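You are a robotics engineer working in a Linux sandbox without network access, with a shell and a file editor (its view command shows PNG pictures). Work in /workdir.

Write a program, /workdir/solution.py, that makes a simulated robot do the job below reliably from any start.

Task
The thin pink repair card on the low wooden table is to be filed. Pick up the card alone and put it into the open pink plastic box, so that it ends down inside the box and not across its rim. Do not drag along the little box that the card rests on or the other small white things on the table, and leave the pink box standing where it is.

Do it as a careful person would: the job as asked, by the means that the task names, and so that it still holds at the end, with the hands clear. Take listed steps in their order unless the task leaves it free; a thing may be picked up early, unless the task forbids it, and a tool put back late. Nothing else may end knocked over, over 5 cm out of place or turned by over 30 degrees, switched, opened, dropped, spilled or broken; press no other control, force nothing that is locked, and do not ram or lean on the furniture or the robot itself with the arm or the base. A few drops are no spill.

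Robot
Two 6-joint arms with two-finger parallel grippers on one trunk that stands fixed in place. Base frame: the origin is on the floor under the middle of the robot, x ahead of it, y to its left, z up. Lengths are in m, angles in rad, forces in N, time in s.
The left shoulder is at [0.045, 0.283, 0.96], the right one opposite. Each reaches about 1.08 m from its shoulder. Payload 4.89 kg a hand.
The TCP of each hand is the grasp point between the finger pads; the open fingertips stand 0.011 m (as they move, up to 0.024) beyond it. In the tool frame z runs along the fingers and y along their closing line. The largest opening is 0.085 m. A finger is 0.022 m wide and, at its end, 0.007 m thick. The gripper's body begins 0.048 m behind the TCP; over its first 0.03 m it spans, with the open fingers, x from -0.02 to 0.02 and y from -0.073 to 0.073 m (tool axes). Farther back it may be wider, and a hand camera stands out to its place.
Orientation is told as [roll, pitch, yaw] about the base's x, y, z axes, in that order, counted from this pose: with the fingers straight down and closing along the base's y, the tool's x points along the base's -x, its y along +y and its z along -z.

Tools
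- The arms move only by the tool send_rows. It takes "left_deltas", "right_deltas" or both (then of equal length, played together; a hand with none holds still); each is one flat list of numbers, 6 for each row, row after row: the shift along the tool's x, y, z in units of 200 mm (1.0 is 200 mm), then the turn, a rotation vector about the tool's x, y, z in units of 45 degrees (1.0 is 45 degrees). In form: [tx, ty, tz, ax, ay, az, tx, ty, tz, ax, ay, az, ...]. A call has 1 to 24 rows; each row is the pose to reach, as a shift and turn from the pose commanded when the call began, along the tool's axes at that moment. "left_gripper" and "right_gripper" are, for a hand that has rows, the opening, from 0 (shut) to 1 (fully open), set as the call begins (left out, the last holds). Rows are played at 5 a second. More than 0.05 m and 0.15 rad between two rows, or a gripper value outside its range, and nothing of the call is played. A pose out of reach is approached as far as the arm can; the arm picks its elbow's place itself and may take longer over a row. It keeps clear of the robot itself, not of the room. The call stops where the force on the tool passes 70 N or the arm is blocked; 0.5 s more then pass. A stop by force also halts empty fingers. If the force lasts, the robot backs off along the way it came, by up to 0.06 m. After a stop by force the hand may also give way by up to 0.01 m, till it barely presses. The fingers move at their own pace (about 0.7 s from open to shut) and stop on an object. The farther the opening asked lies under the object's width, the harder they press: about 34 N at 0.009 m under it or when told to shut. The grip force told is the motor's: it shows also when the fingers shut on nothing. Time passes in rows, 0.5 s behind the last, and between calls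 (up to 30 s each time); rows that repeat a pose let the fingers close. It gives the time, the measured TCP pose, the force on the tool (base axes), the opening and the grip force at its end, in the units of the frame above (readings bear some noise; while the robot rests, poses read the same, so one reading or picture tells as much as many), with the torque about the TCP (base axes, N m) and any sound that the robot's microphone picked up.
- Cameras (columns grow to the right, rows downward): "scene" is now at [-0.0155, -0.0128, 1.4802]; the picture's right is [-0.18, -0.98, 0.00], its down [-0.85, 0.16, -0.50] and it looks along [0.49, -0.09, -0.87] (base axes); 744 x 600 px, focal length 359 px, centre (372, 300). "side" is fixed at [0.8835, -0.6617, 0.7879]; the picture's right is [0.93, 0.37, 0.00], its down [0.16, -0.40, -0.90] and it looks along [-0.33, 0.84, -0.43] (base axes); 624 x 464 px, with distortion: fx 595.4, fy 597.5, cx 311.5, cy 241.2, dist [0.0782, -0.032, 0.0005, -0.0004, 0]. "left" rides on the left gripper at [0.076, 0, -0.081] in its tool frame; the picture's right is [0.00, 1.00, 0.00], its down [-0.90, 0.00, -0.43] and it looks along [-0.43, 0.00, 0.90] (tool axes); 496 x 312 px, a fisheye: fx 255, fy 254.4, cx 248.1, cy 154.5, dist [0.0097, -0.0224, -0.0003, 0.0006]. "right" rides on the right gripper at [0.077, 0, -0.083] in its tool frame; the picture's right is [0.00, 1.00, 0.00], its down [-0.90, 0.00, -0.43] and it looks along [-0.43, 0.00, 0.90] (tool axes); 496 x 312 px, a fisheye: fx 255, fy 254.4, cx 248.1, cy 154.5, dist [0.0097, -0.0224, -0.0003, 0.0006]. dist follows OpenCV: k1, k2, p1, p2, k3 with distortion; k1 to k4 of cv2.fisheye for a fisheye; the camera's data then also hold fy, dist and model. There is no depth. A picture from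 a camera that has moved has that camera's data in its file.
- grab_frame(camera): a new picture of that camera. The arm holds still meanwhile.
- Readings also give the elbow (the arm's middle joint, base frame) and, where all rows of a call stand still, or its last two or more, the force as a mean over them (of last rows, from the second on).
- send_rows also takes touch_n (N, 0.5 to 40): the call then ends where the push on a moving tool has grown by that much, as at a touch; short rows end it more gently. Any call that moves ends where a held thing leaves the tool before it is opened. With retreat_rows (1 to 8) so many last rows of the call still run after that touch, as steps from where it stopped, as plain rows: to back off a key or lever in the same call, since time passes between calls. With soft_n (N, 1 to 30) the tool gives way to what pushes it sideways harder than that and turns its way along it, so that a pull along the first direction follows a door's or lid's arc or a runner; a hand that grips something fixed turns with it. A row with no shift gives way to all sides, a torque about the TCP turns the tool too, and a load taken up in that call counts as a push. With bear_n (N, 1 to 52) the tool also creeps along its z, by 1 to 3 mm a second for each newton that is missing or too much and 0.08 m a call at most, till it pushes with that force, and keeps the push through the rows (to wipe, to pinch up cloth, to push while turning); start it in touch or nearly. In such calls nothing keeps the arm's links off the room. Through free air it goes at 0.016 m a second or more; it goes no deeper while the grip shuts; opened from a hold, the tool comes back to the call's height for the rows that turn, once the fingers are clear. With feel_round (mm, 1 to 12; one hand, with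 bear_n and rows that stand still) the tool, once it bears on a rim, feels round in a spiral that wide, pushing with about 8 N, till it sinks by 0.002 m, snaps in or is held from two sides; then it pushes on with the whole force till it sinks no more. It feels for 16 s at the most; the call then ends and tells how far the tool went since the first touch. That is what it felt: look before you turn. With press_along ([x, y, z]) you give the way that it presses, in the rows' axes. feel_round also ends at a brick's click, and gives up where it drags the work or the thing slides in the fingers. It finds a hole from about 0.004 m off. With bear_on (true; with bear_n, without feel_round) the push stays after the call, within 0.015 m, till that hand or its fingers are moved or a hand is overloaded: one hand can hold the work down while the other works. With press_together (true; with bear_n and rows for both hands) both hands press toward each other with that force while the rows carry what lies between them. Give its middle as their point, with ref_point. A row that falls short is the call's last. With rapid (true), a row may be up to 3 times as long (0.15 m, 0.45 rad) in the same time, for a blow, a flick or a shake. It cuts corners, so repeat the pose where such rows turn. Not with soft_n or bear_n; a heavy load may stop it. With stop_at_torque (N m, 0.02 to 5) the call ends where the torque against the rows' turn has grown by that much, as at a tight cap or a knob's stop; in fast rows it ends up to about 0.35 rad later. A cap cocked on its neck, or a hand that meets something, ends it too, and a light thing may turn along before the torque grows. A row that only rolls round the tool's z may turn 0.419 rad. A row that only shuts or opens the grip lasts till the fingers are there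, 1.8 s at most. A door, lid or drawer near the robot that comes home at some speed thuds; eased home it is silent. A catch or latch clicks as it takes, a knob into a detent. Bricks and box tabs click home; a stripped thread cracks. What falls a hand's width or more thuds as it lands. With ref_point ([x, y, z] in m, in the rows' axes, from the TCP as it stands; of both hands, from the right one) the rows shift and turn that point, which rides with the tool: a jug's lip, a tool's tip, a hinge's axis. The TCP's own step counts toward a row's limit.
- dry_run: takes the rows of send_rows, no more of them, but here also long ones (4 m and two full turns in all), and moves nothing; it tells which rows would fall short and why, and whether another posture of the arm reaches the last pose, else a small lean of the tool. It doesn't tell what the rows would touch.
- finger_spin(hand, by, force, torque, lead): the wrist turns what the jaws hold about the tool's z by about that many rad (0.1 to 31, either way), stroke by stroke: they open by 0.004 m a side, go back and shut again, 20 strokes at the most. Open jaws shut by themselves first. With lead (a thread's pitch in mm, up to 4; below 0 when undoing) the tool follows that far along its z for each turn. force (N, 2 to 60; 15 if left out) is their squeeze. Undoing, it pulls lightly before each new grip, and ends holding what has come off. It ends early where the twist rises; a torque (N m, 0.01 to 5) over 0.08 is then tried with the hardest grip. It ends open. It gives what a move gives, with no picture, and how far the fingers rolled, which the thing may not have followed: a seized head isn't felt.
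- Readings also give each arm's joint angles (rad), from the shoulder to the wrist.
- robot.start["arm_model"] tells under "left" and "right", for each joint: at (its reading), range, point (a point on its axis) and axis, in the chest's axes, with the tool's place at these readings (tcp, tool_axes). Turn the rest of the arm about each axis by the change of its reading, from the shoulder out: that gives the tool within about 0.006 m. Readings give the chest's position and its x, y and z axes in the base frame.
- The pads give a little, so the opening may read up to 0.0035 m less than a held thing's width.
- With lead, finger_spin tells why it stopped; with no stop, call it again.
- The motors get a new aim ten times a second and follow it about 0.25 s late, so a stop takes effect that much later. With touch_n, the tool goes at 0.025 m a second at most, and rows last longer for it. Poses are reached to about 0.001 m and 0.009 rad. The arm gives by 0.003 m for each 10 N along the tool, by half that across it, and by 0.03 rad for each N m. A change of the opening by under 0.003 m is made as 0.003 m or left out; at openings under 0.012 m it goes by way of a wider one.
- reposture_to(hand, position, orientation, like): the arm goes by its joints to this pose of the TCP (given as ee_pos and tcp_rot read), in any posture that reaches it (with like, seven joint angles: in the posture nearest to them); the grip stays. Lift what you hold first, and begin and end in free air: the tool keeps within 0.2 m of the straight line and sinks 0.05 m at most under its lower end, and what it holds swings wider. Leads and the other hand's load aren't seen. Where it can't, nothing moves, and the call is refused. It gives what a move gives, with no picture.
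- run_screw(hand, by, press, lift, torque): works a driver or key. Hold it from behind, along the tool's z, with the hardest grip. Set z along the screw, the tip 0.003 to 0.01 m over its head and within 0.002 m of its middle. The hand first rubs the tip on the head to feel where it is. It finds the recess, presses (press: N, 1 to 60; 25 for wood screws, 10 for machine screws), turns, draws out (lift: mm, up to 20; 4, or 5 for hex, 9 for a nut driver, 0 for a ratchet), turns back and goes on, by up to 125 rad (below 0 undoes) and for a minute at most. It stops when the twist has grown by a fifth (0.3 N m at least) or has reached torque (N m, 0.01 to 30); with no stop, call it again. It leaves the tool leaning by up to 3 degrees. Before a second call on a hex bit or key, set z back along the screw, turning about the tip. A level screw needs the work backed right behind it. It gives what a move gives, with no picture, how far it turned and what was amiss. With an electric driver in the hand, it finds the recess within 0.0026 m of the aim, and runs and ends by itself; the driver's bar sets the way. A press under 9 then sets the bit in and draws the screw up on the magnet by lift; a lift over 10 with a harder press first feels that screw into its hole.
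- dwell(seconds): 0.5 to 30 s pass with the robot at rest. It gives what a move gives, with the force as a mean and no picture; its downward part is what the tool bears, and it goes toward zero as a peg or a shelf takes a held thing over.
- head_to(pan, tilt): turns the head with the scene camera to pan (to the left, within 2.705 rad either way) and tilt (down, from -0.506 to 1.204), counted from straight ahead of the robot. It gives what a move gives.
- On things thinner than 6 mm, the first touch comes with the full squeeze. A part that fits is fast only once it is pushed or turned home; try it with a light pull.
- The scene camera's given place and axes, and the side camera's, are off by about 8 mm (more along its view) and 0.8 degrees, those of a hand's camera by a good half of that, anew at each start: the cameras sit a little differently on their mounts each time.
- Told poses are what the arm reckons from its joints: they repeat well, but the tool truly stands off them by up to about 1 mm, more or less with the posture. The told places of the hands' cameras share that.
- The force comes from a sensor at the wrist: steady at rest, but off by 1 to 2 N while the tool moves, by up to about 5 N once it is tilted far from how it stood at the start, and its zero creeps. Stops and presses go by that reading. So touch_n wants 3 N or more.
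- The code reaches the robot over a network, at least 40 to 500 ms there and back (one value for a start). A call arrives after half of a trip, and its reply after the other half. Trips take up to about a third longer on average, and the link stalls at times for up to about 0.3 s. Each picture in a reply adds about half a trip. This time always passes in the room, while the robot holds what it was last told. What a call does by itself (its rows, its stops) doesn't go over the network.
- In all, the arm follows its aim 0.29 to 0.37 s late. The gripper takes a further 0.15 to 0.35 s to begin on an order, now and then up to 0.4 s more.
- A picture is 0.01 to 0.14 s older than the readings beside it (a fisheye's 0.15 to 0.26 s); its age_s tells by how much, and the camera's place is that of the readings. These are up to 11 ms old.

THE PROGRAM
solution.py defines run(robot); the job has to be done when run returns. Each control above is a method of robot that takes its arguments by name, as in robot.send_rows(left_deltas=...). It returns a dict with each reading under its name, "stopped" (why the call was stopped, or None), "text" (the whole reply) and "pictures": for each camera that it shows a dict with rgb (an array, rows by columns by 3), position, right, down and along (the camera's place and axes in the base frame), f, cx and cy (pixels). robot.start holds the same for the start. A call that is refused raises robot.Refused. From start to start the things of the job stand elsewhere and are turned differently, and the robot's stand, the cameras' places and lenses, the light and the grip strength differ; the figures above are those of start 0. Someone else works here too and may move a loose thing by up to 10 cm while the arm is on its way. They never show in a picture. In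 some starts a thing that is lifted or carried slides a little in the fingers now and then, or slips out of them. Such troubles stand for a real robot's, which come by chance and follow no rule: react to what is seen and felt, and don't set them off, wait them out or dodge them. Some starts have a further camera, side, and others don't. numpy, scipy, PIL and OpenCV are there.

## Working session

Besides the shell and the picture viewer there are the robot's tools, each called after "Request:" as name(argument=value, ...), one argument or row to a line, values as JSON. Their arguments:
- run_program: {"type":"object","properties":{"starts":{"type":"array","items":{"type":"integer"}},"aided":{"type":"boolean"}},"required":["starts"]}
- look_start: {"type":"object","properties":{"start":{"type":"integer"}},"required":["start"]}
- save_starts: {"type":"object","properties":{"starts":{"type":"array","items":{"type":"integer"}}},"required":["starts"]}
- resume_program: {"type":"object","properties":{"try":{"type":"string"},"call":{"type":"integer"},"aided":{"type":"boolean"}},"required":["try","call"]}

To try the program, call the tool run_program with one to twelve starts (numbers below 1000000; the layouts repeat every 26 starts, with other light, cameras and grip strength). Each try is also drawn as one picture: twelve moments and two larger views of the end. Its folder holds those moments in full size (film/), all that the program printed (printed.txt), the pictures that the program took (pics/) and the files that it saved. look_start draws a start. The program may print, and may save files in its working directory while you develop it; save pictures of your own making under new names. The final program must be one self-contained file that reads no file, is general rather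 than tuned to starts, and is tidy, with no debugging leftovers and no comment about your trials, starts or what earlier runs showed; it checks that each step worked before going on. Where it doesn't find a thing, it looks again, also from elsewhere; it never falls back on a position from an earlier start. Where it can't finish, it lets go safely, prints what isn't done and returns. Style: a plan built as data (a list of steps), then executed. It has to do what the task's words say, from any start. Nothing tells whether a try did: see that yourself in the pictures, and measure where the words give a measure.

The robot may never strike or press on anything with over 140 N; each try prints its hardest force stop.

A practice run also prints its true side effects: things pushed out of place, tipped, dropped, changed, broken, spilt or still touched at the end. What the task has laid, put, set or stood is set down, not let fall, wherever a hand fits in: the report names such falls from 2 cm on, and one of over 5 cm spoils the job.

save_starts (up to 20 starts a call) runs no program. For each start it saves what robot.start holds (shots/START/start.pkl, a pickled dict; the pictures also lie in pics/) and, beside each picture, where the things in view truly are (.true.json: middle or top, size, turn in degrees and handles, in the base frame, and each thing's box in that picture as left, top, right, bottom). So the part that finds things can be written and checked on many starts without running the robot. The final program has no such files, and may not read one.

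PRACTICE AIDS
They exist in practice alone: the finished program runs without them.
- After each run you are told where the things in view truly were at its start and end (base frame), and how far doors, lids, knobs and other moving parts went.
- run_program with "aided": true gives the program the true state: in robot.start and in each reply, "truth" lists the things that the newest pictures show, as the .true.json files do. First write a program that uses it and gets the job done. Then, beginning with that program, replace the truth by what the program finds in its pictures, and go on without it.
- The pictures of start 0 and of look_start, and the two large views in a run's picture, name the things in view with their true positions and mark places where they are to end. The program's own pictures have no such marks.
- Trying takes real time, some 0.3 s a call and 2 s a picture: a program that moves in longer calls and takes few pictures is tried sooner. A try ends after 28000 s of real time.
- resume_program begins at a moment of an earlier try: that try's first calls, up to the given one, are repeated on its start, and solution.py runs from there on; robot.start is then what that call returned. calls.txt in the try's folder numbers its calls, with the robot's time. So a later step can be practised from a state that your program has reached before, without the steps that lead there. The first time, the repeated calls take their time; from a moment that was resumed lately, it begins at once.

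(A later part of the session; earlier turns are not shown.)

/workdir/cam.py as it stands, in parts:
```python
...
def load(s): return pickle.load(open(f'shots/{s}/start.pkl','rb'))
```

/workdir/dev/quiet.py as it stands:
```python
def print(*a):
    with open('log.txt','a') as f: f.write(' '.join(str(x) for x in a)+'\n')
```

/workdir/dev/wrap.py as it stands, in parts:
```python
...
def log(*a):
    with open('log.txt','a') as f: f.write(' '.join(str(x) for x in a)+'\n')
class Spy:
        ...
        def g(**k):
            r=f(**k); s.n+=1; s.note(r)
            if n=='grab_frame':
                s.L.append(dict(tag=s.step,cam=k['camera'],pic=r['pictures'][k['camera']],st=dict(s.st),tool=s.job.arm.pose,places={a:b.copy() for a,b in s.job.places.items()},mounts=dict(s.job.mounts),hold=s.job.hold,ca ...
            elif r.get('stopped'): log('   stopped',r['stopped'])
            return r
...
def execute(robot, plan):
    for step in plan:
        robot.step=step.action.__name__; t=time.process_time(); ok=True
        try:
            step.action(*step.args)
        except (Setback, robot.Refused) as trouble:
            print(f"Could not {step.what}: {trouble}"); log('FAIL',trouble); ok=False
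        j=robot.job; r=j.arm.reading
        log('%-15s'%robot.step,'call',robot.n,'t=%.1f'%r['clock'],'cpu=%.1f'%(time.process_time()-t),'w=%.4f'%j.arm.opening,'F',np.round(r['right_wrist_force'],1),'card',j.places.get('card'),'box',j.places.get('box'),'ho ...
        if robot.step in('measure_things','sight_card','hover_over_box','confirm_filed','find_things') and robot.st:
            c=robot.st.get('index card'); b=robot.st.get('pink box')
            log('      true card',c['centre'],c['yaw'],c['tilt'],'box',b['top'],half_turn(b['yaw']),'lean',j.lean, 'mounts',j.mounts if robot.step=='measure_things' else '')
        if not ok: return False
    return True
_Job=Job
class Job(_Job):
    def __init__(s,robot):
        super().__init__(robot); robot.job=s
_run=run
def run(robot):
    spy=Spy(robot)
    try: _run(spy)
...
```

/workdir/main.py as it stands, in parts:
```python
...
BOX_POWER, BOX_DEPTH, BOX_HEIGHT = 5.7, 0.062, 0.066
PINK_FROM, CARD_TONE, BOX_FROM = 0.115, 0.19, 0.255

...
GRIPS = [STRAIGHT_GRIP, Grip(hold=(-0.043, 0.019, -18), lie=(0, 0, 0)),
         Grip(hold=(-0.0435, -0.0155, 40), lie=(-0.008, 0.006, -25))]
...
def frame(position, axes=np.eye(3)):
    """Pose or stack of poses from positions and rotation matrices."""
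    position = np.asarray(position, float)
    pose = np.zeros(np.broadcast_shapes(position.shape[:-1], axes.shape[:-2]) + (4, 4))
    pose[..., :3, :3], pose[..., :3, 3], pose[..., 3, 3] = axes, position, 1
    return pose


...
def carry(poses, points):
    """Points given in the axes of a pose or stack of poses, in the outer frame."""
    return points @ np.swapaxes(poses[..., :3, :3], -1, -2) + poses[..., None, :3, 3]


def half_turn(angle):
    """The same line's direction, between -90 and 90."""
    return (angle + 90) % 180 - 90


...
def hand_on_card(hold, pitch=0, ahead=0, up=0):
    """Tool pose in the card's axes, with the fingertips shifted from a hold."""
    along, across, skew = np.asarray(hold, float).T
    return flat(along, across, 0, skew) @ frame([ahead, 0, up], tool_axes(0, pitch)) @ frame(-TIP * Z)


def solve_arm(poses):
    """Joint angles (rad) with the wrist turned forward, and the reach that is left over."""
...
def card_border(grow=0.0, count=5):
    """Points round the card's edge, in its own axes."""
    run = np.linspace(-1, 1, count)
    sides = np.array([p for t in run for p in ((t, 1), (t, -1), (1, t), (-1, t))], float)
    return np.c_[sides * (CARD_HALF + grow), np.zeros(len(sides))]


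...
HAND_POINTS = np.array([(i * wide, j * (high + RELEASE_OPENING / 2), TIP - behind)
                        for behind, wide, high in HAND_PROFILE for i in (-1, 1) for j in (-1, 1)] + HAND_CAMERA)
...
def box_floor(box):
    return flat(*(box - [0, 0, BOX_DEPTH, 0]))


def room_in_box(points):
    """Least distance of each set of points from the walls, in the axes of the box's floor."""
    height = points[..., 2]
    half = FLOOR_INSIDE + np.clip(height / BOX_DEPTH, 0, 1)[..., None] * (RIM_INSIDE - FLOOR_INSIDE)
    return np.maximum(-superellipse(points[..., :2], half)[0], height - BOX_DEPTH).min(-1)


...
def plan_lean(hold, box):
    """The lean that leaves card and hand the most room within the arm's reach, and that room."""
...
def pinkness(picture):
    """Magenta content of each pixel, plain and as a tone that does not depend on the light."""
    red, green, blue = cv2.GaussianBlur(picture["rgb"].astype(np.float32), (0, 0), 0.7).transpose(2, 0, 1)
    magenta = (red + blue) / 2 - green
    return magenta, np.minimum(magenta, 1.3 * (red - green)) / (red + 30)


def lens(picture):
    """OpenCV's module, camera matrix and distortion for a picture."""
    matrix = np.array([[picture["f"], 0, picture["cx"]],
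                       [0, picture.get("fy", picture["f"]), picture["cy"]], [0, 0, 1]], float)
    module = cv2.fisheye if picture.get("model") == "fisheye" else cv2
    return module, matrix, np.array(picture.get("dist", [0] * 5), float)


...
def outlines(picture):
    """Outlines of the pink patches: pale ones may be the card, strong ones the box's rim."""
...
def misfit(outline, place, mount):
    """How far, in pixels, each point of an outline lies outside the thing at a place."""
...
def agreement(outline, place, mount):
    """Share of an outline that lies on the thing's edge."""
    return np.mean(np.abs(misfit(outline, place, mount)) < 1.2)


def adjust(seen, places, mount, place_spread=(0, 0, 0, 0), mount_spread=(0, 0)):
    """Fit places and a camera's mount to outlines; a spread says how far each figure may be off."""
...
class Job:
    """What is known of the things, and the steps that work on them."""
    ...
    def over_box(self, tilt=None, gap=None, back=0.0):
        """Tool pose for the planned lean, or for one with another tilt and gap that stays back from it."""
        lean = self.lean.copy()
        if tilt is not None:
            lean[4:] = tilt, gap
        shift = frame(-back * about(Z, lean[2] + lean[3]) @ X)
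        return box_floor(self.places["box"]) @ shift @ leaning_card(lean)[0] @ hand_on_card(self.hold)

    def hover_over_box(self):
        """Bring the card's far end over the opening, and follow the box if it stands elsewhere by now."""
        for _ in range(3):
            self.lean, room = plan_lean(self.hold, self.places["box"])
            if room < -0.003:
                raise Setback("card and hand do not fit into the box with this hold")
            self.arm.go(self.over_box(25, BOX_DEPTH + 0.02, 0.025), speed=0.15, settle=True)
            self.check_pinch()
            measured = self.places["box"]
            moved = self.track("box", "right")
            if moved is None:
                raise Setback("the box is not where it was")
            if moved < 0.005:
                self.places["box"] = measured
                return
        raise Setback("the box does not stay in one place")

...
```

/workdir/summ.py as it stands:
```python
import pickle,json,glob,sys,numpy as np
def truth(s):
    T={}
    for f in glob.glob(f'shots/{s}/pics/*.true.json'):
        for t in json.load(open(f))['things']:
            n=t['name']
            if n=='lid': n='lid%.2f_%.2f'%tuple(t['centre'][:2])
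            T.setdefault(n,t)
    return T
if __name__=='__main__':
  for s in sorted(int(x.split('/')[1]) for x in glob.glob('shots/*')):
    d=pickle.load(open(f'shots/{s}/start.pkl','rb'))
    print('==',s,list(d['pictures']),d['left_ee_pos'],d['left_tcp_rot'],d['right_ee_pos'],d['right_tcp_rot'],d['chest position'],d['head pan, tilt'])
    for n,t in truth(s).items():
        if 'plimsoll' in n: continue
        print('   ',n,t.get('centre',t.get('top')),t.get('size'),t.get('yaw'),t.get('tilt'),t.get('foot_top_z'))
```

View /workdir/o.png

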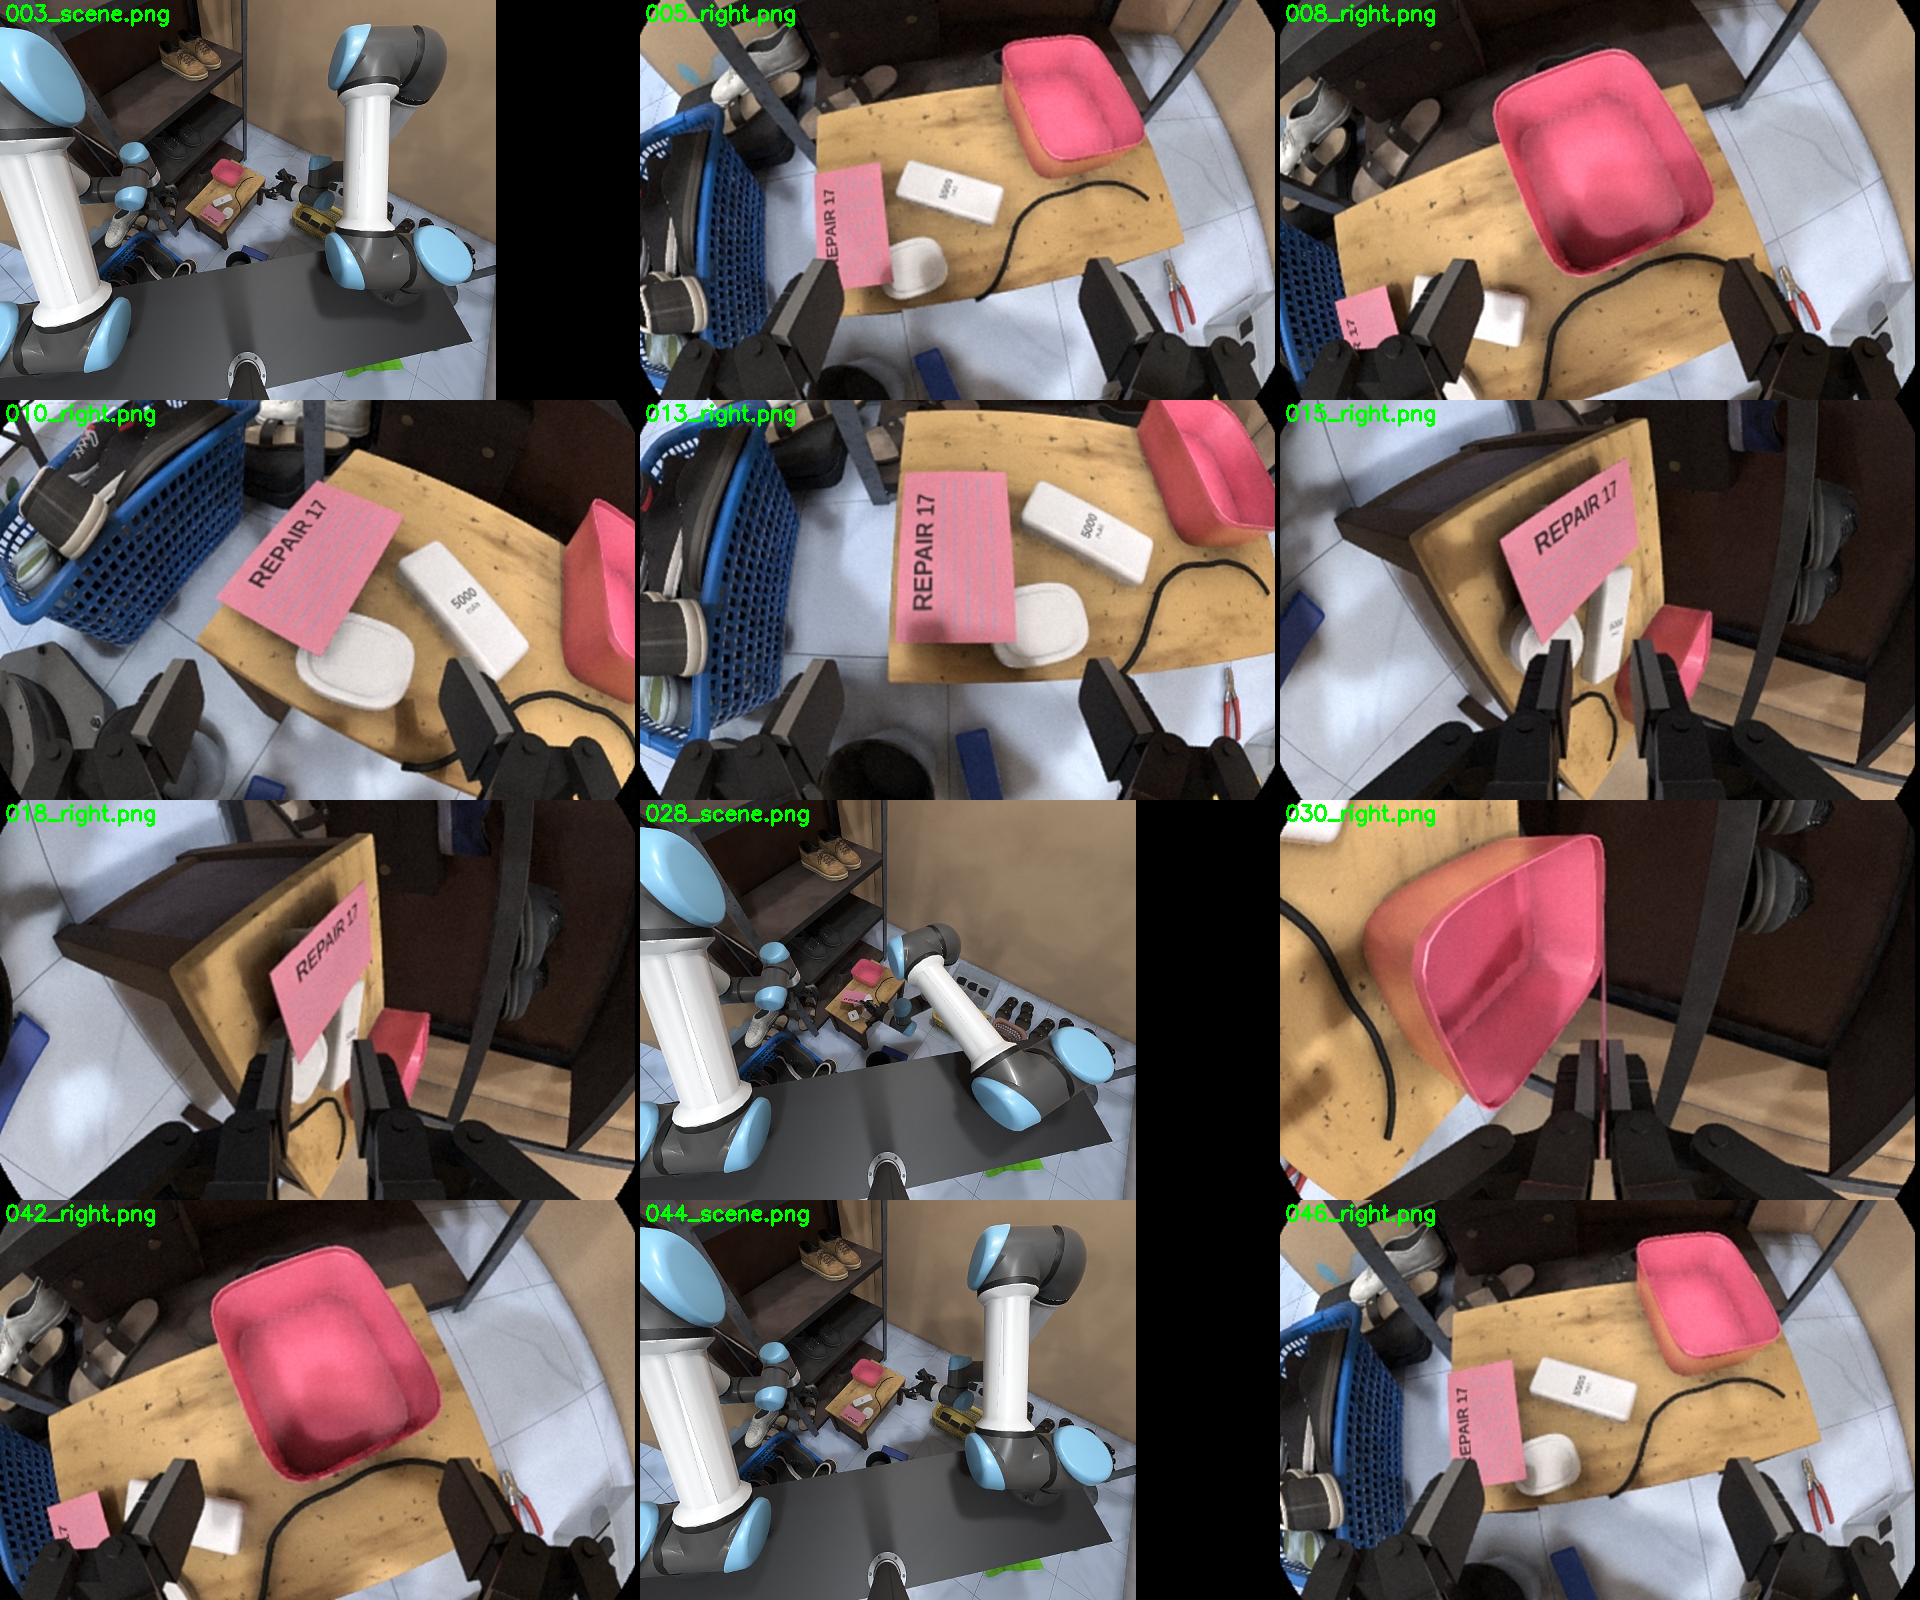

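```bash
cd /workdir && cat > t7.py <<'E'
from main import *
import pickle,sys,glob
np.set_printoptions(precision=3,suppress=True,linewidth=200)
ims=[]
for d in sorted(glob.glob(sys.argv[1])):
  L=pickle.load(open(d+'/e.pkl','rb'))
  for e in [e for e in L if e['tag']==sys.argv[2]][:int(sys.argv[4])]:
    thing=sys.argv[3]; p=e['pic']; m=e['mounts'][e['cam']]
    im=cv2.resize(p['rgb'][...,::-1],None,fx=2,fy=2,interpolation=cv2.INTER_CUBIC)
    mod,K,D=lens(p)
    for o in outlines(p):
        px=mod.projectPoints(o.rays[:,None],np.zeros(3),np.zeros(3),K,D)[0][:,0]
        for q in px: cv2.circle(im,(int(q[0]*2+1),int(q[1]*2+1)),2,(0,255,0) if o.thing=='box' else (255,255,0),-1)
        if o.thing==thing:
            pl=adjust([o],{thing:e['places'][thing]},m,(.3,.3,0,90))[0][thing]
            print(d,o.thing,pl-e['places'][thing],agreement(o,pl,m)); print(misfit(o,pl,m).round(1))
    t=cv2.resize(cv2.applyColorMap(np.clip(pinkness(p)[1]/.4*255,0,255).astype(np.uint8),cv2.COLORMAP_TURBO),None,fx=2,fy=2)
    ims.append(np.hstack([im,t]))
cv2.imwrite('o.png',np.vstack(ims))
E
python t7.py 'runs/012*' hover_over_box box 1
```

```text
runs/012_start0 box [-0.002 -0.     0.     1.579] 0.3875
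[ 1.4  4.2  7.   9.9 10.7  3.4  1.   0.2 -0.4 -1.1 -0.9 -0.3 -0.4  0.3  1.3  0.6  1.6  2.4  4.4  5.   3.9  2.8  2.6  2.2  1.5  0.9  0.3  0.1 -1.1 -0.9  0.1  0.6  0.6 -0.3 -1.2 -1.9 -0.8 -0.6  0.4
  0.2 -0.3  0.4  1.   1.1  1.3  1.6  1.7  1.2  1.5  1.7  1.9  1.9  1.7  2.   2.1  2.1  2.5  2.2  3.5  4.3  3.4  2.1  1.6  1.3  1.2  1.2  1.1  1.   1.7  1.9  2.2  2.3  2.4  2.4  2.2  1.8  0.3 -2.8
 -2.6 -1.5]
runs/012_start4 box [-0.003 -0.     0.     2.557] 0.3
[10.8 10.5  8.4  2.8  2.7  0.6 -0.5 -1.1 -1.2 -0.2 -0.2  1.5  3.5  3.4  3.8  3.4  2.5  1.9  2.1  0.4  0.2  0.2 -0.2 -0.6 -0.6 -0.5 -0.2 -0.1  0.2  0.4  0.7  1.3 -0.3  0.2 -3.3 -3.9 -4.4 -1.9 -0.
  0.7  1.8  2.2  2.3  2.5  2.5  2.8  2.8  3.   3.1  3.1  3.4  3.4  3.8  3.7  3.5  3.6  3.3  3.3  2.8  2.8  2.9  3.   3.1  3.3  3.3  3.5  3.5  3.6  3.8  3.9  3.8  3.4  2.9  0.5 -6.  -4.1 -1.9  1.2
  4.5  7.5]
```

View /workdir/o.png

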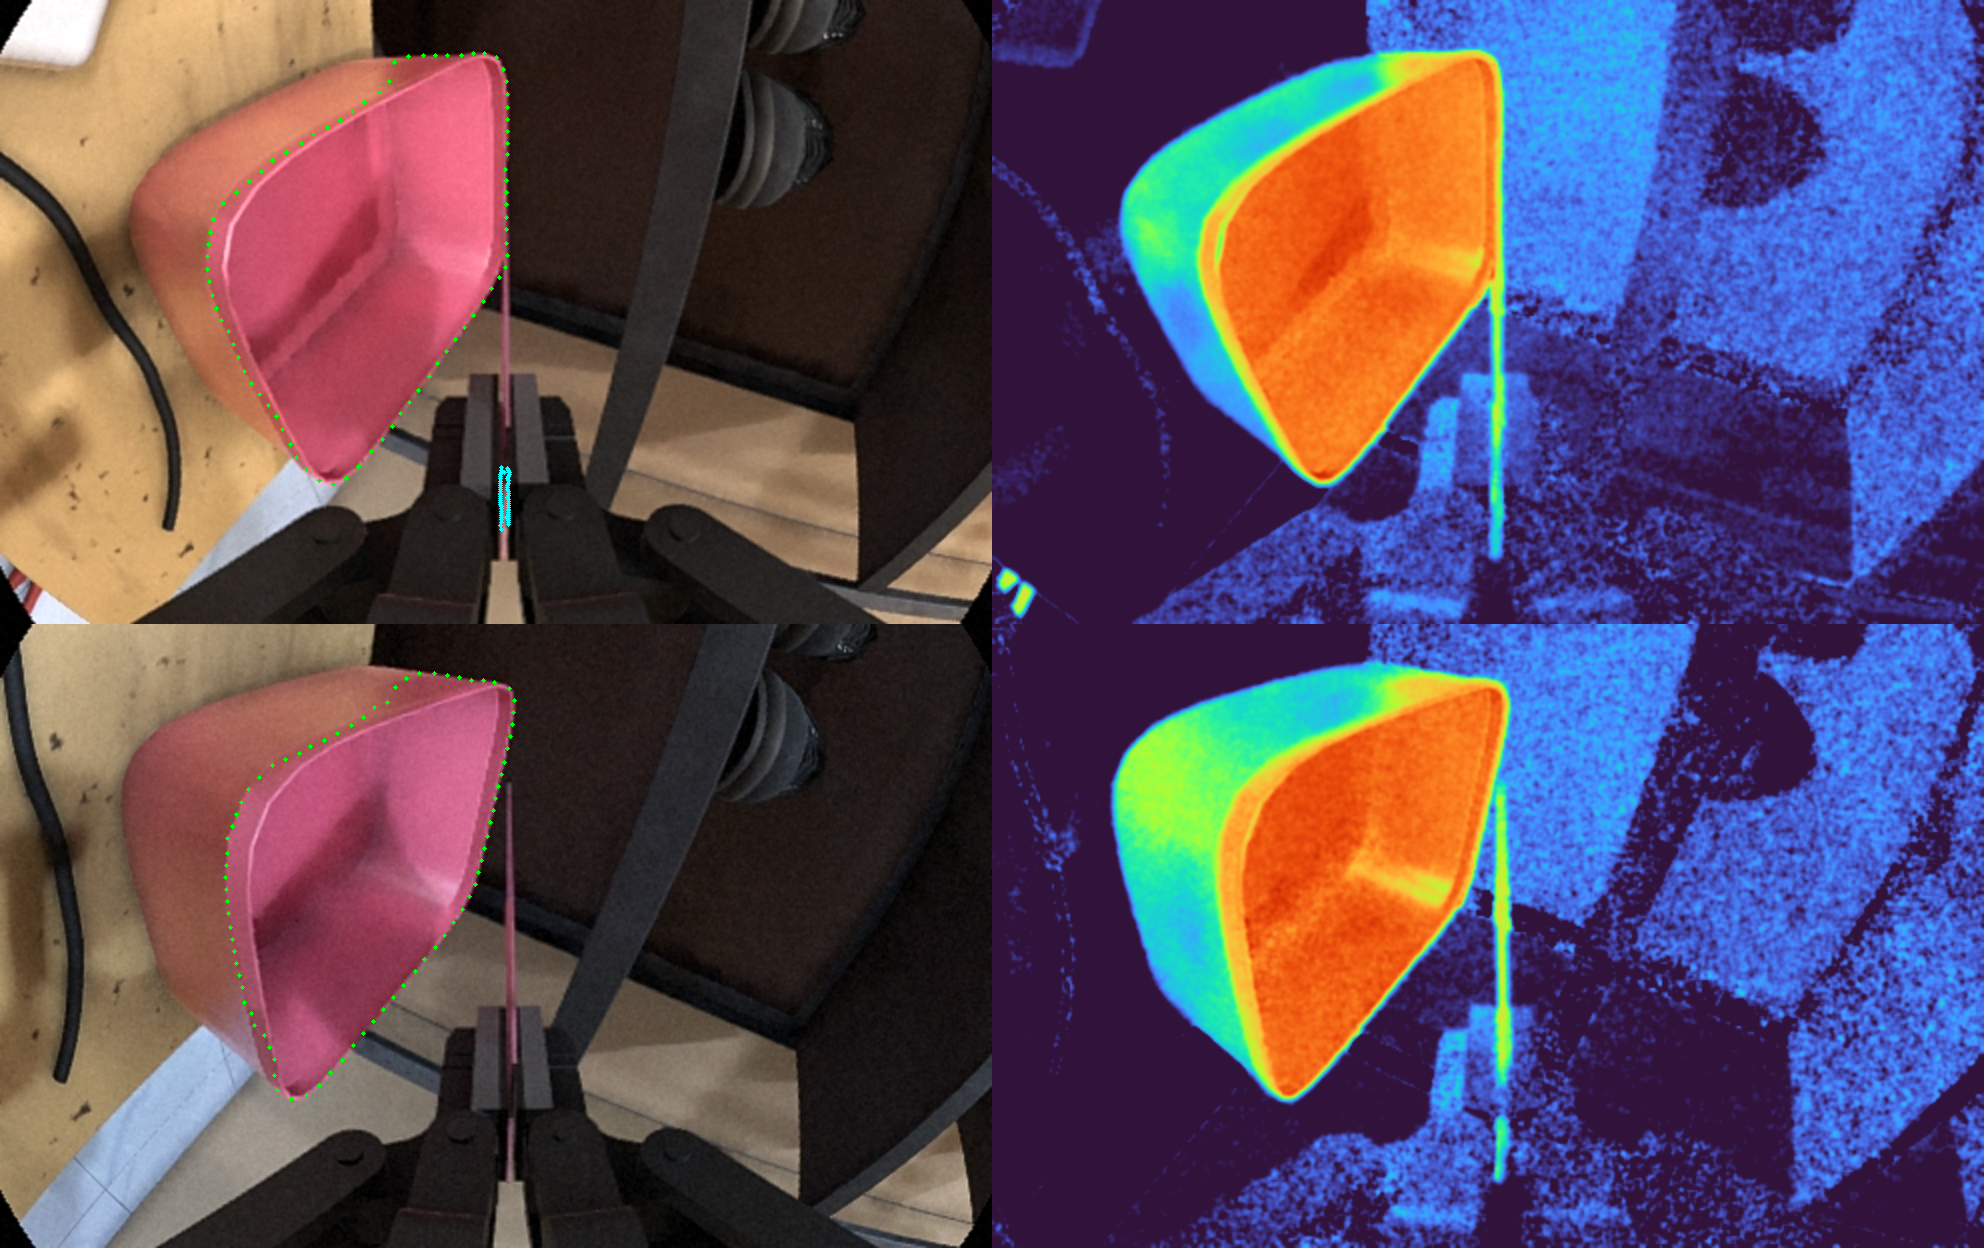

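```bash
cd /workdir && python - <<'E'
s=open('main.py').read()
s=s.replace('''    """Share of an outline that lies on the thing's edge."""
    return np.mean(np.abs(misfit(outline, place, mount)) < 1.2)
''','''    """Share of an outline that lies on the thing's edge, which looks thicker from close by."""
    thickness = EDGE_THICKNESS * outline.focal / np.linalg.norm(outline.eye - place[:3])
    return np.mean(np.abs(misfit(outline, place, mount)) < max(thickness, 1.2))
''')
s=s.replace('''PINK_FROM, CARD_TONE''','''EDGE_THICKNESS = 0.0025
PINK_FROM, CARD_TONE''',1)
s=s.replace("if moved < 0.005:","if moved < 0.009:")
open('main.py','w').write(s)
s=open('dev/wrap.py').read()
s=s.replace("        if not ok: return False","""        if robot.step in('inspect_hold','hover_over_box') and robot.st and ok:
            c=np.r_[robot.st['index card']['centre'],1]
            log('      card centre in tool: true',(np.linalg.inv(j.arm.pose)@c)[:3],'believed',np.linalg.inv(hand_on_card(j.hold))[:3,3])
        if not ok: return False""")
s=s.replace("_Job=Job\n","""_Job=Job
_max=maximise
def maximise(*a,**k):
    r=_max(*a,**k)
    if len(r[0])==3: log('      inspect',r)
    return r
""")
s=s.replace("robot.job=s\n","""robot.job=s
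    def track(s,*a):
        r=super().track(*a); log('      track',a,r); return r
""")
open('dev/wrap.py','w').write(s)
E
cat main.py dev/wrap.py > solution.py && python -c "import solution"
```

```text
(no output)
```

Request:
run_program(
  starts=[0,4,1,18],
  aided=true,
)

```text
start 0: the program ran to its end; ended at 53 s after 33 calls; force stops 0; side effects: none; picture: runs/013_start0/film.png
truly, at the start (base frame, m): index card middle [0.577, 0.061, 0.33], turned 45.0 degrees; pink box top [0.832, -0.051, 0.304], turned 50.0 degrees; black cable middle [0.717, -0.111, 0.303]; lid middle [0.58, -0.014, 0.322], turned 145.0 degrees; lid middle [0.577, 0.061, 0.324], turned 15.0 degrees; empty earphone case middle [0.58, -0.014, 0.312], turned 145.0 degrees; empty tack box middle [0.577, 0.061, 0.313], turned 15.0 degrees; power bank middle [0.668, 0.002, 0.311], turned 17.0 degrees; black plimsoll middle [0.426, 0.388, 0.25], turned -136.0 degrees; pink lunch box middle [0.832, -0.051, 0.334], turned 50.0 degrees
truly, at the end (base frame, m): index card middle [0.832, -0.049, 0.305], turned 48.0 degrees; pink box top [0.832, -0.051, 0.304], turned 50.0 degrees; lid middle [0.58, -0.014, 0.322], turned 145.0 degrees; empty earphone case middle [0.58, -0.014, 0.312], turned 145.0 degrees; black cable middle [0.717, -0.111, 0.303]; lid middle [0.577, 0.061, 0.324], turned 15.0 degrees; power bank middle [0.668, 0.002, 0.311], turned 17.0 degrees; empty tack box middle [0.577, 0.061, 0.313], turned 15.0 degrees; pink lunch box middle [0.832, -0.051, 0.334], turned 50.0 degrees; black plimsoll middle [0.426, 0.388, 0.25], turned -136.0 degrees
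Done: the card lies in the pink box.

start 4: the program ran to its end; ended at 52 s after 33 calls; force stops 0; side effects: none; picture: runs/013_start4/film.png
truly, at the start (base frame, m): index card middle [0.612, 0.167, 0.33], turned 45.0 degrees; pink box top [0.907, 0.026, 0.304], turned 46.0 degrees; lid middle [0.612, 0.167, 0.324], turned 15.0 degrees; empty tack box middle [0.612, 0.167, 0.313], turned 15.0 degrees; black plimsoll middle [0.461, 0.494, 0.25], turned -136.0 degrees; grey running shoe middle [0.304, 0.387, 0.287], turned 130.0 degrees; lid middle [0.615, 0.092, 0.322], turned 145.0 degrees; empty earphone case middle [0.615, 0.092, 0.312], turned 145.0 degrees; black cable middle [0.752, -0.005, 0.303]; power bank middle [0.703, 0.108, 0.311], turned 17.0 degrees
truly, at the end (base frame, m): index card middle [0.899, 0.033, 0.305], turned 44.0 degrees; pink box top [0.907, 0.026, 0.304], turned 46.0 degrees; lid middle [0.612, 0.167, 0.324], turned 15.0 degrees; empty tack box middle [0.612, 0.167, 0.313], turned 15.0 degrees; black plimsoll middle [0.461, 0.494, 0.25], turned -136.0 degrees; grey running shoe middle [0.304, 0.387, 0.287], turned 130.0 degrees; lid middle [0.615, 0.092, 0.322], turned 145.0 degrees; black cable middle [0.752, -0.005, 0.303]; empty earphone case middle [0.615, 0.092, 0.312], turned 145.0 degrees; power bank middle [0.703, 0.108, 0.311], turned 17.0 degrees
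Done: the card lies in the pink box.

start 1: the program ran to its end; ended at 70 s after 47 calls; force stops 0; side effects: none; picture: runs/013_start1/film.png
truly, at the start (base frame, m): index card middle [0.612, 0.026, 0.33], turned 45.0 degrees; pink box top [0.882, -0.101, 0.304], turned -41.0 degrees; lid middle [0.612, 0.026, 0.324], turned 15.0 degrees; empty tack box middle [0.612, 0.026, 0.313], turned 15.0 degrees; lid middle [0.615, -0.049, 0.322], turned 145.0 degrees; empty earphone case middle [0.615, -0.049, 0.312], turned 145.0 degrees; power bank middle [0.703, -0.033, 0.311], turned 17.0 degrees; black work shoe middle [0.99, 0.212, 0.519], turned -137.0 degrees; black cable middle [0.752, -0.146, 0.303]; black plimsoll middle [0.461, 0.352, 0.25], turned -136.0 degrees
truly, at the end (base frame, m): index card middle [0.88, -0.106, 0.305], turned -36.0 degrees; pink box top [0.88, -0.105, 0.304], turned -42.0 degrees; lid middle [0.612, 0.026, 0.324], turned 15.0 degrees; lid middle [0.615, -0.049, 0.322], turned 145.0 degrees; empty tack box middle [0.612, 0.026, 0.313], turned 15.0 degrees; empty earphone case middle [0.615, -0.049, 0.312], turned 145.0 degrees; black cable middle [0.752, -0.146, 0.303]; power bank middle [0.703, -0.033, 0.311], turned 17.0 degrees; black work shoe middle [0.99, 0.212, 0.519], turned -137.0 degrees; black plimsoll middle [0.461, 0.352, 0.25], turned -136.0 degrees; pink lunch box middle [0.88, -0.105, 0.334], turned -42.0 degrees
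Done: the card lies in the pink box.

start 18: the program ran to its end; ended at 68 s after 47 calls; force stops 0; side effects: none; picture: runs/013_start18/film.png
truly, at the start (base frame, m): index card middle [0.577, 0.132, 0.33], turned 45.0 degrees; pink box top [0.831, 0.011, 0.304], turned 135.0 degrees; lid middle [0.577, 0.132, 0.324], turned 15.0 degrees; empty tack box middle [0.577, 0.132, 0.313], turned 15.0 degrees; black cable middle [0.717, -0.04, 0.303]; black work shoe middle [0.955, 0.318, 0.519], turned -137.0 degrees; lid middle [0.58, 0.057, 0.322], turned 145.0 degrees; power bank middle [0.668, 0.073, 0.311], turned 17.0 degrees; empty earphone case middle [0.58, 0.057, 0.312], turned 145.0 degrees; pink lunch box middle [0.831, 0.011, 0.334], turned 135.0 degrees; black plimsoll middle [0.426, 0.458, 0.25], turned -136.0 degrees; navy running shoe middle [0.864, 0.518, 0.368], turned 138.0 degrees
truly, at the end (base frame, m): index card middle [0.829, 0.006, 0.305], turned -41.0 degrees; pink box top [0.829, 0.007, 0.304], turned 134.0 degrees; lid middle [0.577, 0.132, 0.324], turned 15.0 degrees; empty tack box middle [0.577, 0.132, 0.313], turned 15.0 degrees; black work shoe middle [0.955, 0.318, 0.519], turned -137.0 degrees; black cable middle [0.717, -0.04, 0.303]; lid middle [0.58, 0.057, 0.322], turned 145.0 degrees; power bank middle [0.668, 0.073, 0.311], turned 17.0 degrees; empty earphone case middle [0.58, 0.057, 0.312], turned 145.0 degrees; black plimsoll middle [0.426, 0.458, 0.25], turned -136.0 degrees; navy running shoe middle [0.864, 0.518, 0.368], turned 138.0 degrees
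Done: the card lies in the pink box.
```

```bash
cd /workdir && tail -22 runs/013_start1/log.txt | cut -c1-230; grep -A3 -h "inspect " runs/013_*/log.txt | grep -v ^inspect_hold | cut -c1-200; tail -14 runs/013_start1/calls.txt; grep -n "def \|go(\|step(" dev/a2.py | tail -50
```

```text
slip_under      call 18 t=26.9 cpu=0.0 w=0.0221 F [-0.7  3.3 -2.5] card [ 0.613   0.0256  0.3317 44.9089] box [  0.8826  -0.1008   0.366  -40.9943] hold None
pinch           call 20 t=29.8 cpu=0.0 w=0.0024 F [-0.3  3.9 -3.4] card [ 0.613   0.0256  0.3317 44.9089] box [  0.8826  -0.1008   0.366  -40.9943] hold (-0.045, 0.013, 10)
swing_card      call 23 t=33.3 cpu=0.0 w=0.0024 F [ 0.5  2.4 -3.1] card [ 0.6031  0.0244  0.3317 19.9194] box [  0.8826  -0.1008   0.366  -40.9943] hold (-0.045, 0.013, 10)
lay_on_rest     call 27 t=38.7 cpu=0.0 w=0.0221 F [ 0.1  2.2 -3.6] card [ 0.6031  0.0244  0.3317 19.9194] box [  0.8826  -0.1008   0.366  -40.9943] hold None
      track ('card', 'right') 0.001982077359946698
sight_card      call 29 t=41.1 cpu=0.1 w=0.0221 F [-0.4  4.  -2.5] card [ 0.6035  0.0255  0.3317 20.7092] box [  0.8826  -0.1008   0.366  -40.9943] hold None
      true card [0.603, 0.025, 0.33] 21.0 0 box [0.882, -0.101, 0.304] -41.0 lean None mounts 
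slip_under      call 32 t=45.8 cpu=0.0 w=0.0221 F [-0.4  4.  -2.4] card [ 0.6035  0.0255  0.3317 20.7092] box [  0.8826  -0.1008   0.366  -40.9943] hold None
pinch           call 34 t=48.7 cpu=0.0 w=0.0024 F [-0.4  4.2 -2.7] card [ 0.6035  0.0255  0.3317 20.7092] box [  0.8826  -0.1008   0.366  -40.9943] hold (-0.0435, -0.0155, 40)
lift_card       call 35 t=50.2 cpu=0.0 w=0.0024 F [-0.5  4.3 -3. ] card [ 0.6035  0.0255  0.3317 20.7092] box [  0.8826  -0.1008   0.366  -40.9943] hold (-0.0435, -0.0155, 40)
      inspect (array([-0.0449, -0.0163, 40.0372]), np.float32(0.07200389))
inspect_hold    call 37 t=52.2 cpu=0.1 w=0.0024 F [-0.8  3.7 -2.9] card [ 0.6035  0.0255  0.3317 20.7092] box [  0.8826  -0.1008   0.366  -40.9943] hold (-0.0435, -0.0155, 40)
      card centre in tool: true [-0.0161 -0.0002  0.0679] believed [-0.0161  0.      0.0673]
      track ('box', 'right') 0.0030507642664057803
hover_over_box  call 39 t=55.4 cpu=0.2 w=0.0024 F [-0.2  0.4 -2.2] card [ 0.6035  0.0255  0.3317 20.7092] box [  0.8826  -0.1008   0.366  -40.9943] hold (-0.0435, -0.0155, 40)
      true card [0.866, -0.087, 0.412] -41.0 25 box [0.882, -0.101, 0.304] -41.0 lean [-0.0034  0.     -0.0083  0.0005 46.7172  0.003 ] mounts 
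      card centre in tool: true [-0.0164 -0.0004  0.0681] believed [-0.0161  0.      0.0673]
lower_card      call 41 t=59.4 cpu=0.0 w=0.0024 F [ 0.2  0.4 -2.1] card [ 0.6035  0.0255  0.3317 20.7092] box [  0.8826  -0.1008   0.366  -40.9943] hold (-0.0435, -0.0155, 40)
release_card    call 44 t=64.8 cpu=0.0 w=0.0120 F [ 0.1  0.5 -2.7] card [ 0.6035  0.0255  0.3317 20.7092] box [  0.8826  -0.1008   0.366  -40.9943] hold None
confirm_filed   call 46 t=67.6 cpu=0.0 w=0.0851 F [-0.2  1.  -2.3] card [ 0.6035  0.0255  0.3317 20.7092] box [  0.8826  -0.1008   0.366  -40.9943] hold None
      true card [0.88, -0.106, 0.305] -36.0 0 box [0.88, -0.105, 0.304] -42.0 lean [-0.0034  0.     -0.0083  0.0005 46.7172  0.003 ] mounts 
get_ready       call 47 t=70.2 cpu=0.0 w=0.0851 F [ 0.3  2.3 -2.8] card [ 0.6035  0.0255  0.3317 20.7092] box [  0.8826  -0.1008   0.366  -40.9943] hold None
      inspect (array([ -0.0454,   0.0181, -16.8143]), np.float32(0.10962391))
      card centre in tool: true [-0.0044 -0.      0.0722] believed [-0.0048  0.      0.0708]
      track ('box', 'right') 0.003397878486631563
--
      inspect (array([-0.0449, -0.0163, 40.0372]), np.float32(0.07200389))
      card centre in tool: true [-0.0161 -0.0002  0.0679] believed [-0.0161  0.      0.0673]
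      track ('box', 'right') 0.0030507642664057803
--
      inspect (array([-0.0455, -0.0162, 40.6799]), np.float32(0.09107906))
      card centre in tool: true [-0.0173 -0.0001  0.0688] believed [-0.0161  0.      0.0673]
      track ('box', 'right') 0.0029286113821232825
--
      inspect (array([ -0.0451,   0.0187, -16.8771]), np.float32(0.121203326))
      card centre in tool: true [-0.0056  0.0005  0.0716] believed [-0.0048  0.      0.0708]
      track ('box', 'right') 0.0058557319847909114
34 48.7 s send_rows
35 50.2 s send_rows
36 52.2 s send_rows
37 52.3 s grab_frame
38 55.4 s send_rows
39 55.5 s grab_frame
40 57.0 s send_rows
41 59.4 s send_rows
42 61.1 s send_rows
43 63.5 s send_rows
44 64.8 s send_rows
45 67.6 s send_rows
46 67.7 s grab_frame
47 70.2 s send_rows
1:def run(robot):
3:    def see(tag,*cams):
15:    a.go(*view(b+[0,0,.06],25,50,90,.24)); c,cy,b,yaw=see('box','right')
16:    a.go(*view((b+c)/2,45,40,90,.32)); c,cy,b,yaw=see('both','right')
17:    a.go(*view(c,45,45,90,.22)); c,cy,b,yaw=see('top','right')
18:    a.go(*view(c,45,30,0,.2),grip=.26); c,cy,b,yaw=see('low','right')
20:    def pinch(c,cy,phi,tx,ty):
22:        a.go(p-.055*hz(cy+phi)+[0,0,.03],R); a.go(p-.04*hz(cy+phi),R); a.go(p,R,touch_n=4); see('in','right')
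24:        a.go(p2,R2,step=.007); see('raised','right'); a.grip(0,1)
31:            T=rz([np.radians(turn*f)])[0]; p2=c+(c2-c)*f+T@(p-c); a.go(p2,T@R)
33:        a.grip(.26,1); see('opened','right'); a.go(c2+T@(pi-c),T@Ri,step=.007); a.go(c2+T@(pi-c)-.04*hz(cy+10+turn))
34:        a.go(*view(c2,45,30,0,.2)); c,cy,b,yaw=see('low2','right','scene')
37:    a.go(p+[0,0,.06],R); c,cy,b,yaw=see('lifted','right','scene','left')
38:    def inhand():
44:    a.go(b-.12*hz(20)+[0,0,.12],tool(20,15)); c,cy,b,yaw=see('carried','right','scene','left')
47:    def score(X):
52:    a.go(pr+[0,0,.08],Rr); see('hover','right','left')
53:    a.go(pr+[0,0,.02],Rr); a.go(pr,Rr,touch_n=4); see('down','right')
55:    a.go(pr-.035*Rr[:,2],Rr,step=.005); see('off','right')
56:    a.go(pr-.035*Rr[:,2]+[0,0,.05],Rr)
57:    a.go(*view(b+[0,0,.06],25,50,90,.24),grip=1); see('end','right')
```

View /workdir/runs/013_start1/film.png

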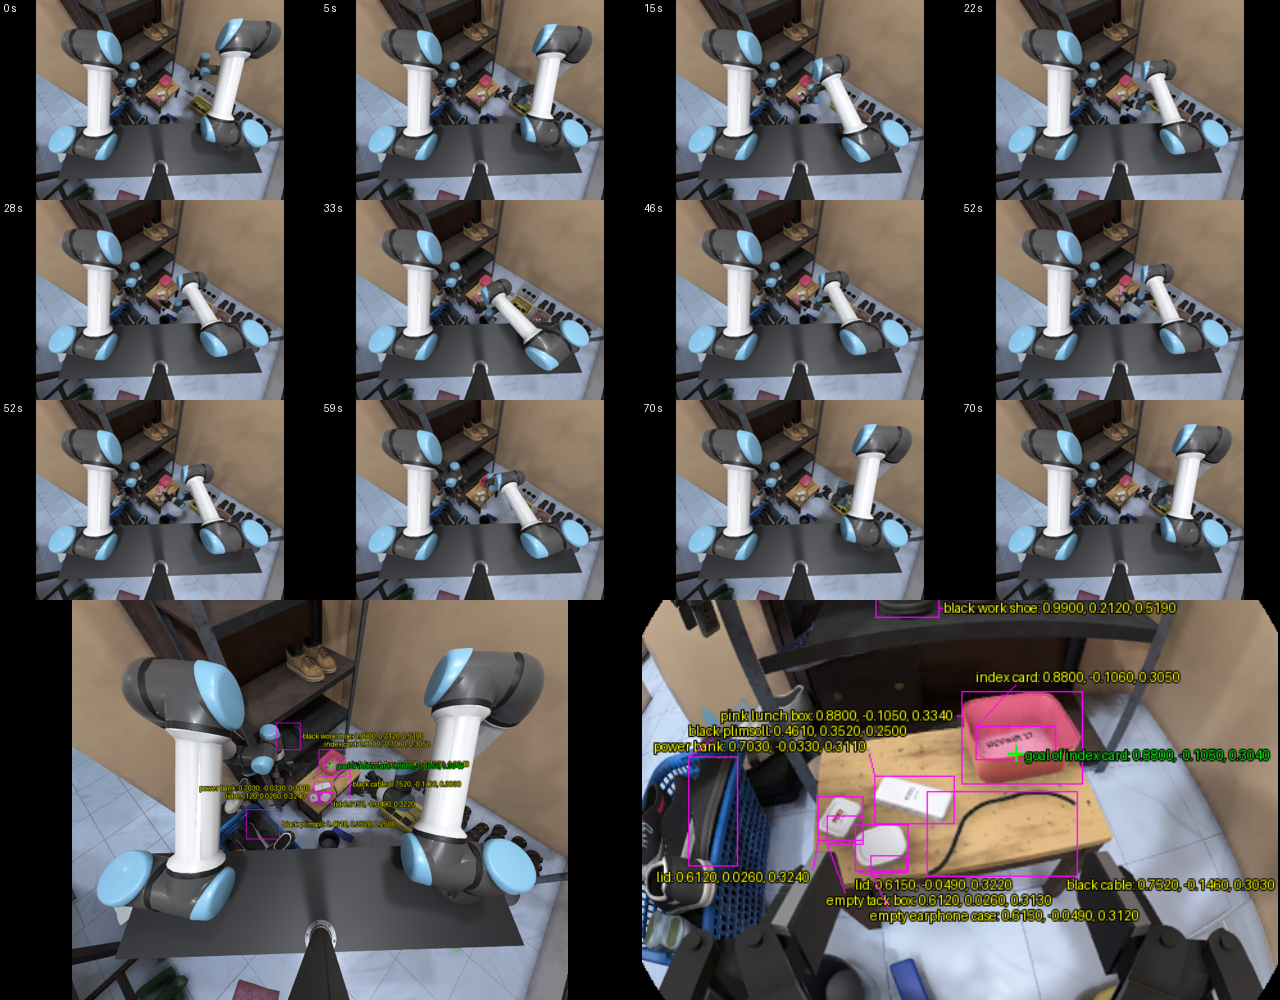

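```bash
cd /workdir && cat > t8.py <<'E'
from main import *
from summ import truth
np.set_printoptions(precision=1,suppress=True,linewidth=200)
def interp(a,b,n=15):
    c=np.linalg.inv(a)@b; s=np.linspace(0,1,n)[:,None]
    return a@frame(s*c[:3,3],Rotation.from_rotvec(s*Rotation.from_matrix(c[:3,:3]).as_rotvec()).as_matrix())
CP=card_border(count=15)
seen=set()
for s in range(26):
    T=truth(s); b=np.r_[np.array(T['pink box']['top'])+[0,0,.062],half_turn(T['pink box']['yaw'])]
    if tuple(b.round(2)) in seen: continue
    seen.add(tuple(b.round(2)))
    o=[plan_lean(g.hold,b) for g in GRIPS]; k=np.argmax([x[1]-.002*any(g.lie) for x,g in zip(o,GRIPS)])
    j=Job.__new__(Job); j.lean=o[k][0]; j.hold=GRIPS[k].hold; j.places={'box':b}
    hov=j.over_box(25,BOX_DEPTH+.02,.025); down=j.over_box(); inv=np.linalg.inv(box_floor(b)); H=np.linalg.inv(hand_on_card(j.hold))
    def room(*ps,card=True):
        P=inv@np.concatenate([interp(a,c) for a,c in zip(ps,ps[1:])])
        return np.array([room_in_box(carry(P@H,CP)).min() if card else 0,room_in_box(carry(P,HAND_POINTS)).min()])*1e3
    off=down@frame(-.038*Z)
    print(s,k,'%.1f'%(o[k][1]*1e3),'tilt %.0f'%j.lean[4],'slant',room(hov,down@frame(-.04*Z),down),'vert',room(hov,frame(.04*Z)@down,down),'direct',room(hov,down),'out',room(down,off,frame(.05*Z)@off,card=False), 'spare',solve_arm(np.array([hov,frame(.04*Z)@down,down]))[1]*1e3)
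E
python t8.py
```

```text
0 1 9.1 tilt 42 slant [9.7 9.6] vert [11.6  9.6] direct [11.6  9.6] out [0.  9.6] spare [141.3  79.4  60. ]
1 2 9.1 tilt 47 slant [-4.1  9.9] vert [11.6  9.9] direct [11.6  9.9] out [0.  9.9] spare [85.3 63.5 44. ]
2 2 9.1 tilt 47 slant [-4.1  9.9] vert [11.6  9.9] direct [11.6  9.9] out [0.  9.9] spare [41.1 40.5 22.1]
3 2 9.1 tilt 46 slant [-4.1  9.2] vert [11.6  9.2] direct [11.6  9.2] out [0.  9.2] spare [53.5 25.6  8. ]
4 1 5.6 tilt 42 slant [4.  3.7] vert [8.3 3.7] direct [8.3 3.7] out [0.  3.7] spare [63.8 19.3  1. ]
5 2 8.7 tilt 46 slant [-5.6  6.6] vert [11.3  6.6] direct [11.3  6.6] out [0.  6.6] spare [40.1 19.2  1.2]
6 2 9.1 tilt 47 slant [-4.1 10.1] vert [11.6 10.1] direct [11.6 10.1] out [ 0.  10.1] spare [71.5 45.4 27. ]
7 1 9.1 tilt 40 slant [9.7 6.8] vert [11.7  6.8] direct [11.7  6.8] out [0.  6.8] spare [87.  17.9  1.1]
8 1 9.1 tilt 42 slant [9.7 8.9] vert [11.6  8.9] direct [11.6  8.9] out [0.  8.9] spare [134.5  68.6  49.7]
9 2 9.1 tilt 47 slant [-4.1 10. ] vert [11.6 10. ] direct [11.6 10. ] out [ 0. 10.] spare [40.  20.7  3.4]
10 2 9.1 tilt 47 slant [-4.1  9.8] vert [11.6  9.8] direct [11.6  9.8] out [0.  9.8] spare [67.6 55.3 36.3]
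11 1 9.1 tilt 42 slant [9.7 9.7] vert [11.6  9.7] direct [11.6  9.7] out [0.  9.7] spare [95.5 27.3 10.4]
12 1 9.1 tilt 42 slant [9.7 9.8] vert [11.6  9.8] direct [11.6  9.8] out [0.  9.8] spare [114.4  42.9  25.5]
13 2 8.9 tilt 47 slant [-4.9 10.9] vert [11.4 10.9] direct [11.4 10.9] out [ 0.  10.9] spare [21.6 18.5  1.1]
14 2 9.1 tilt 47 slant [-4.1 10. ] vert [11.6 10. ] direct [11.6 10. ] out [ 0. 10.] spare [83.3 79.2 58.8]
15 2 9.1 tilt 47 slant [-4.1  9.7] vert [11.6  9.7] direct [11.6  9.7] out [0.  9.7] spare [56.6 29.8 12. ]
16 1 9.1 tilt 41 slant [9.7 8.1] vert [11.6  8.1] direct [11.6  8.1] out [0.  8.1] spare [88.3 18.2  1.5]
17 2 9.1 tilt 46 slant [-4.1  9. ] vert [11.6  9. ] direct [11.6  9. ] out [0. 9.] spare [38.1 23.5  5.9]
18 2 9.1 tilt 47 slant [-4.1  9.5] vert [11.6  9.5] direct [11.6  9.5] out [0.  9.5] spare [40.6 40.3 21.9]
19 2 9.1 tilt 46 slant [-4.1  8.7] vert [11.6  8.7] direct [11.6  8.7] out [0.  8.7] spare [41.7 34.4 16.2]
```

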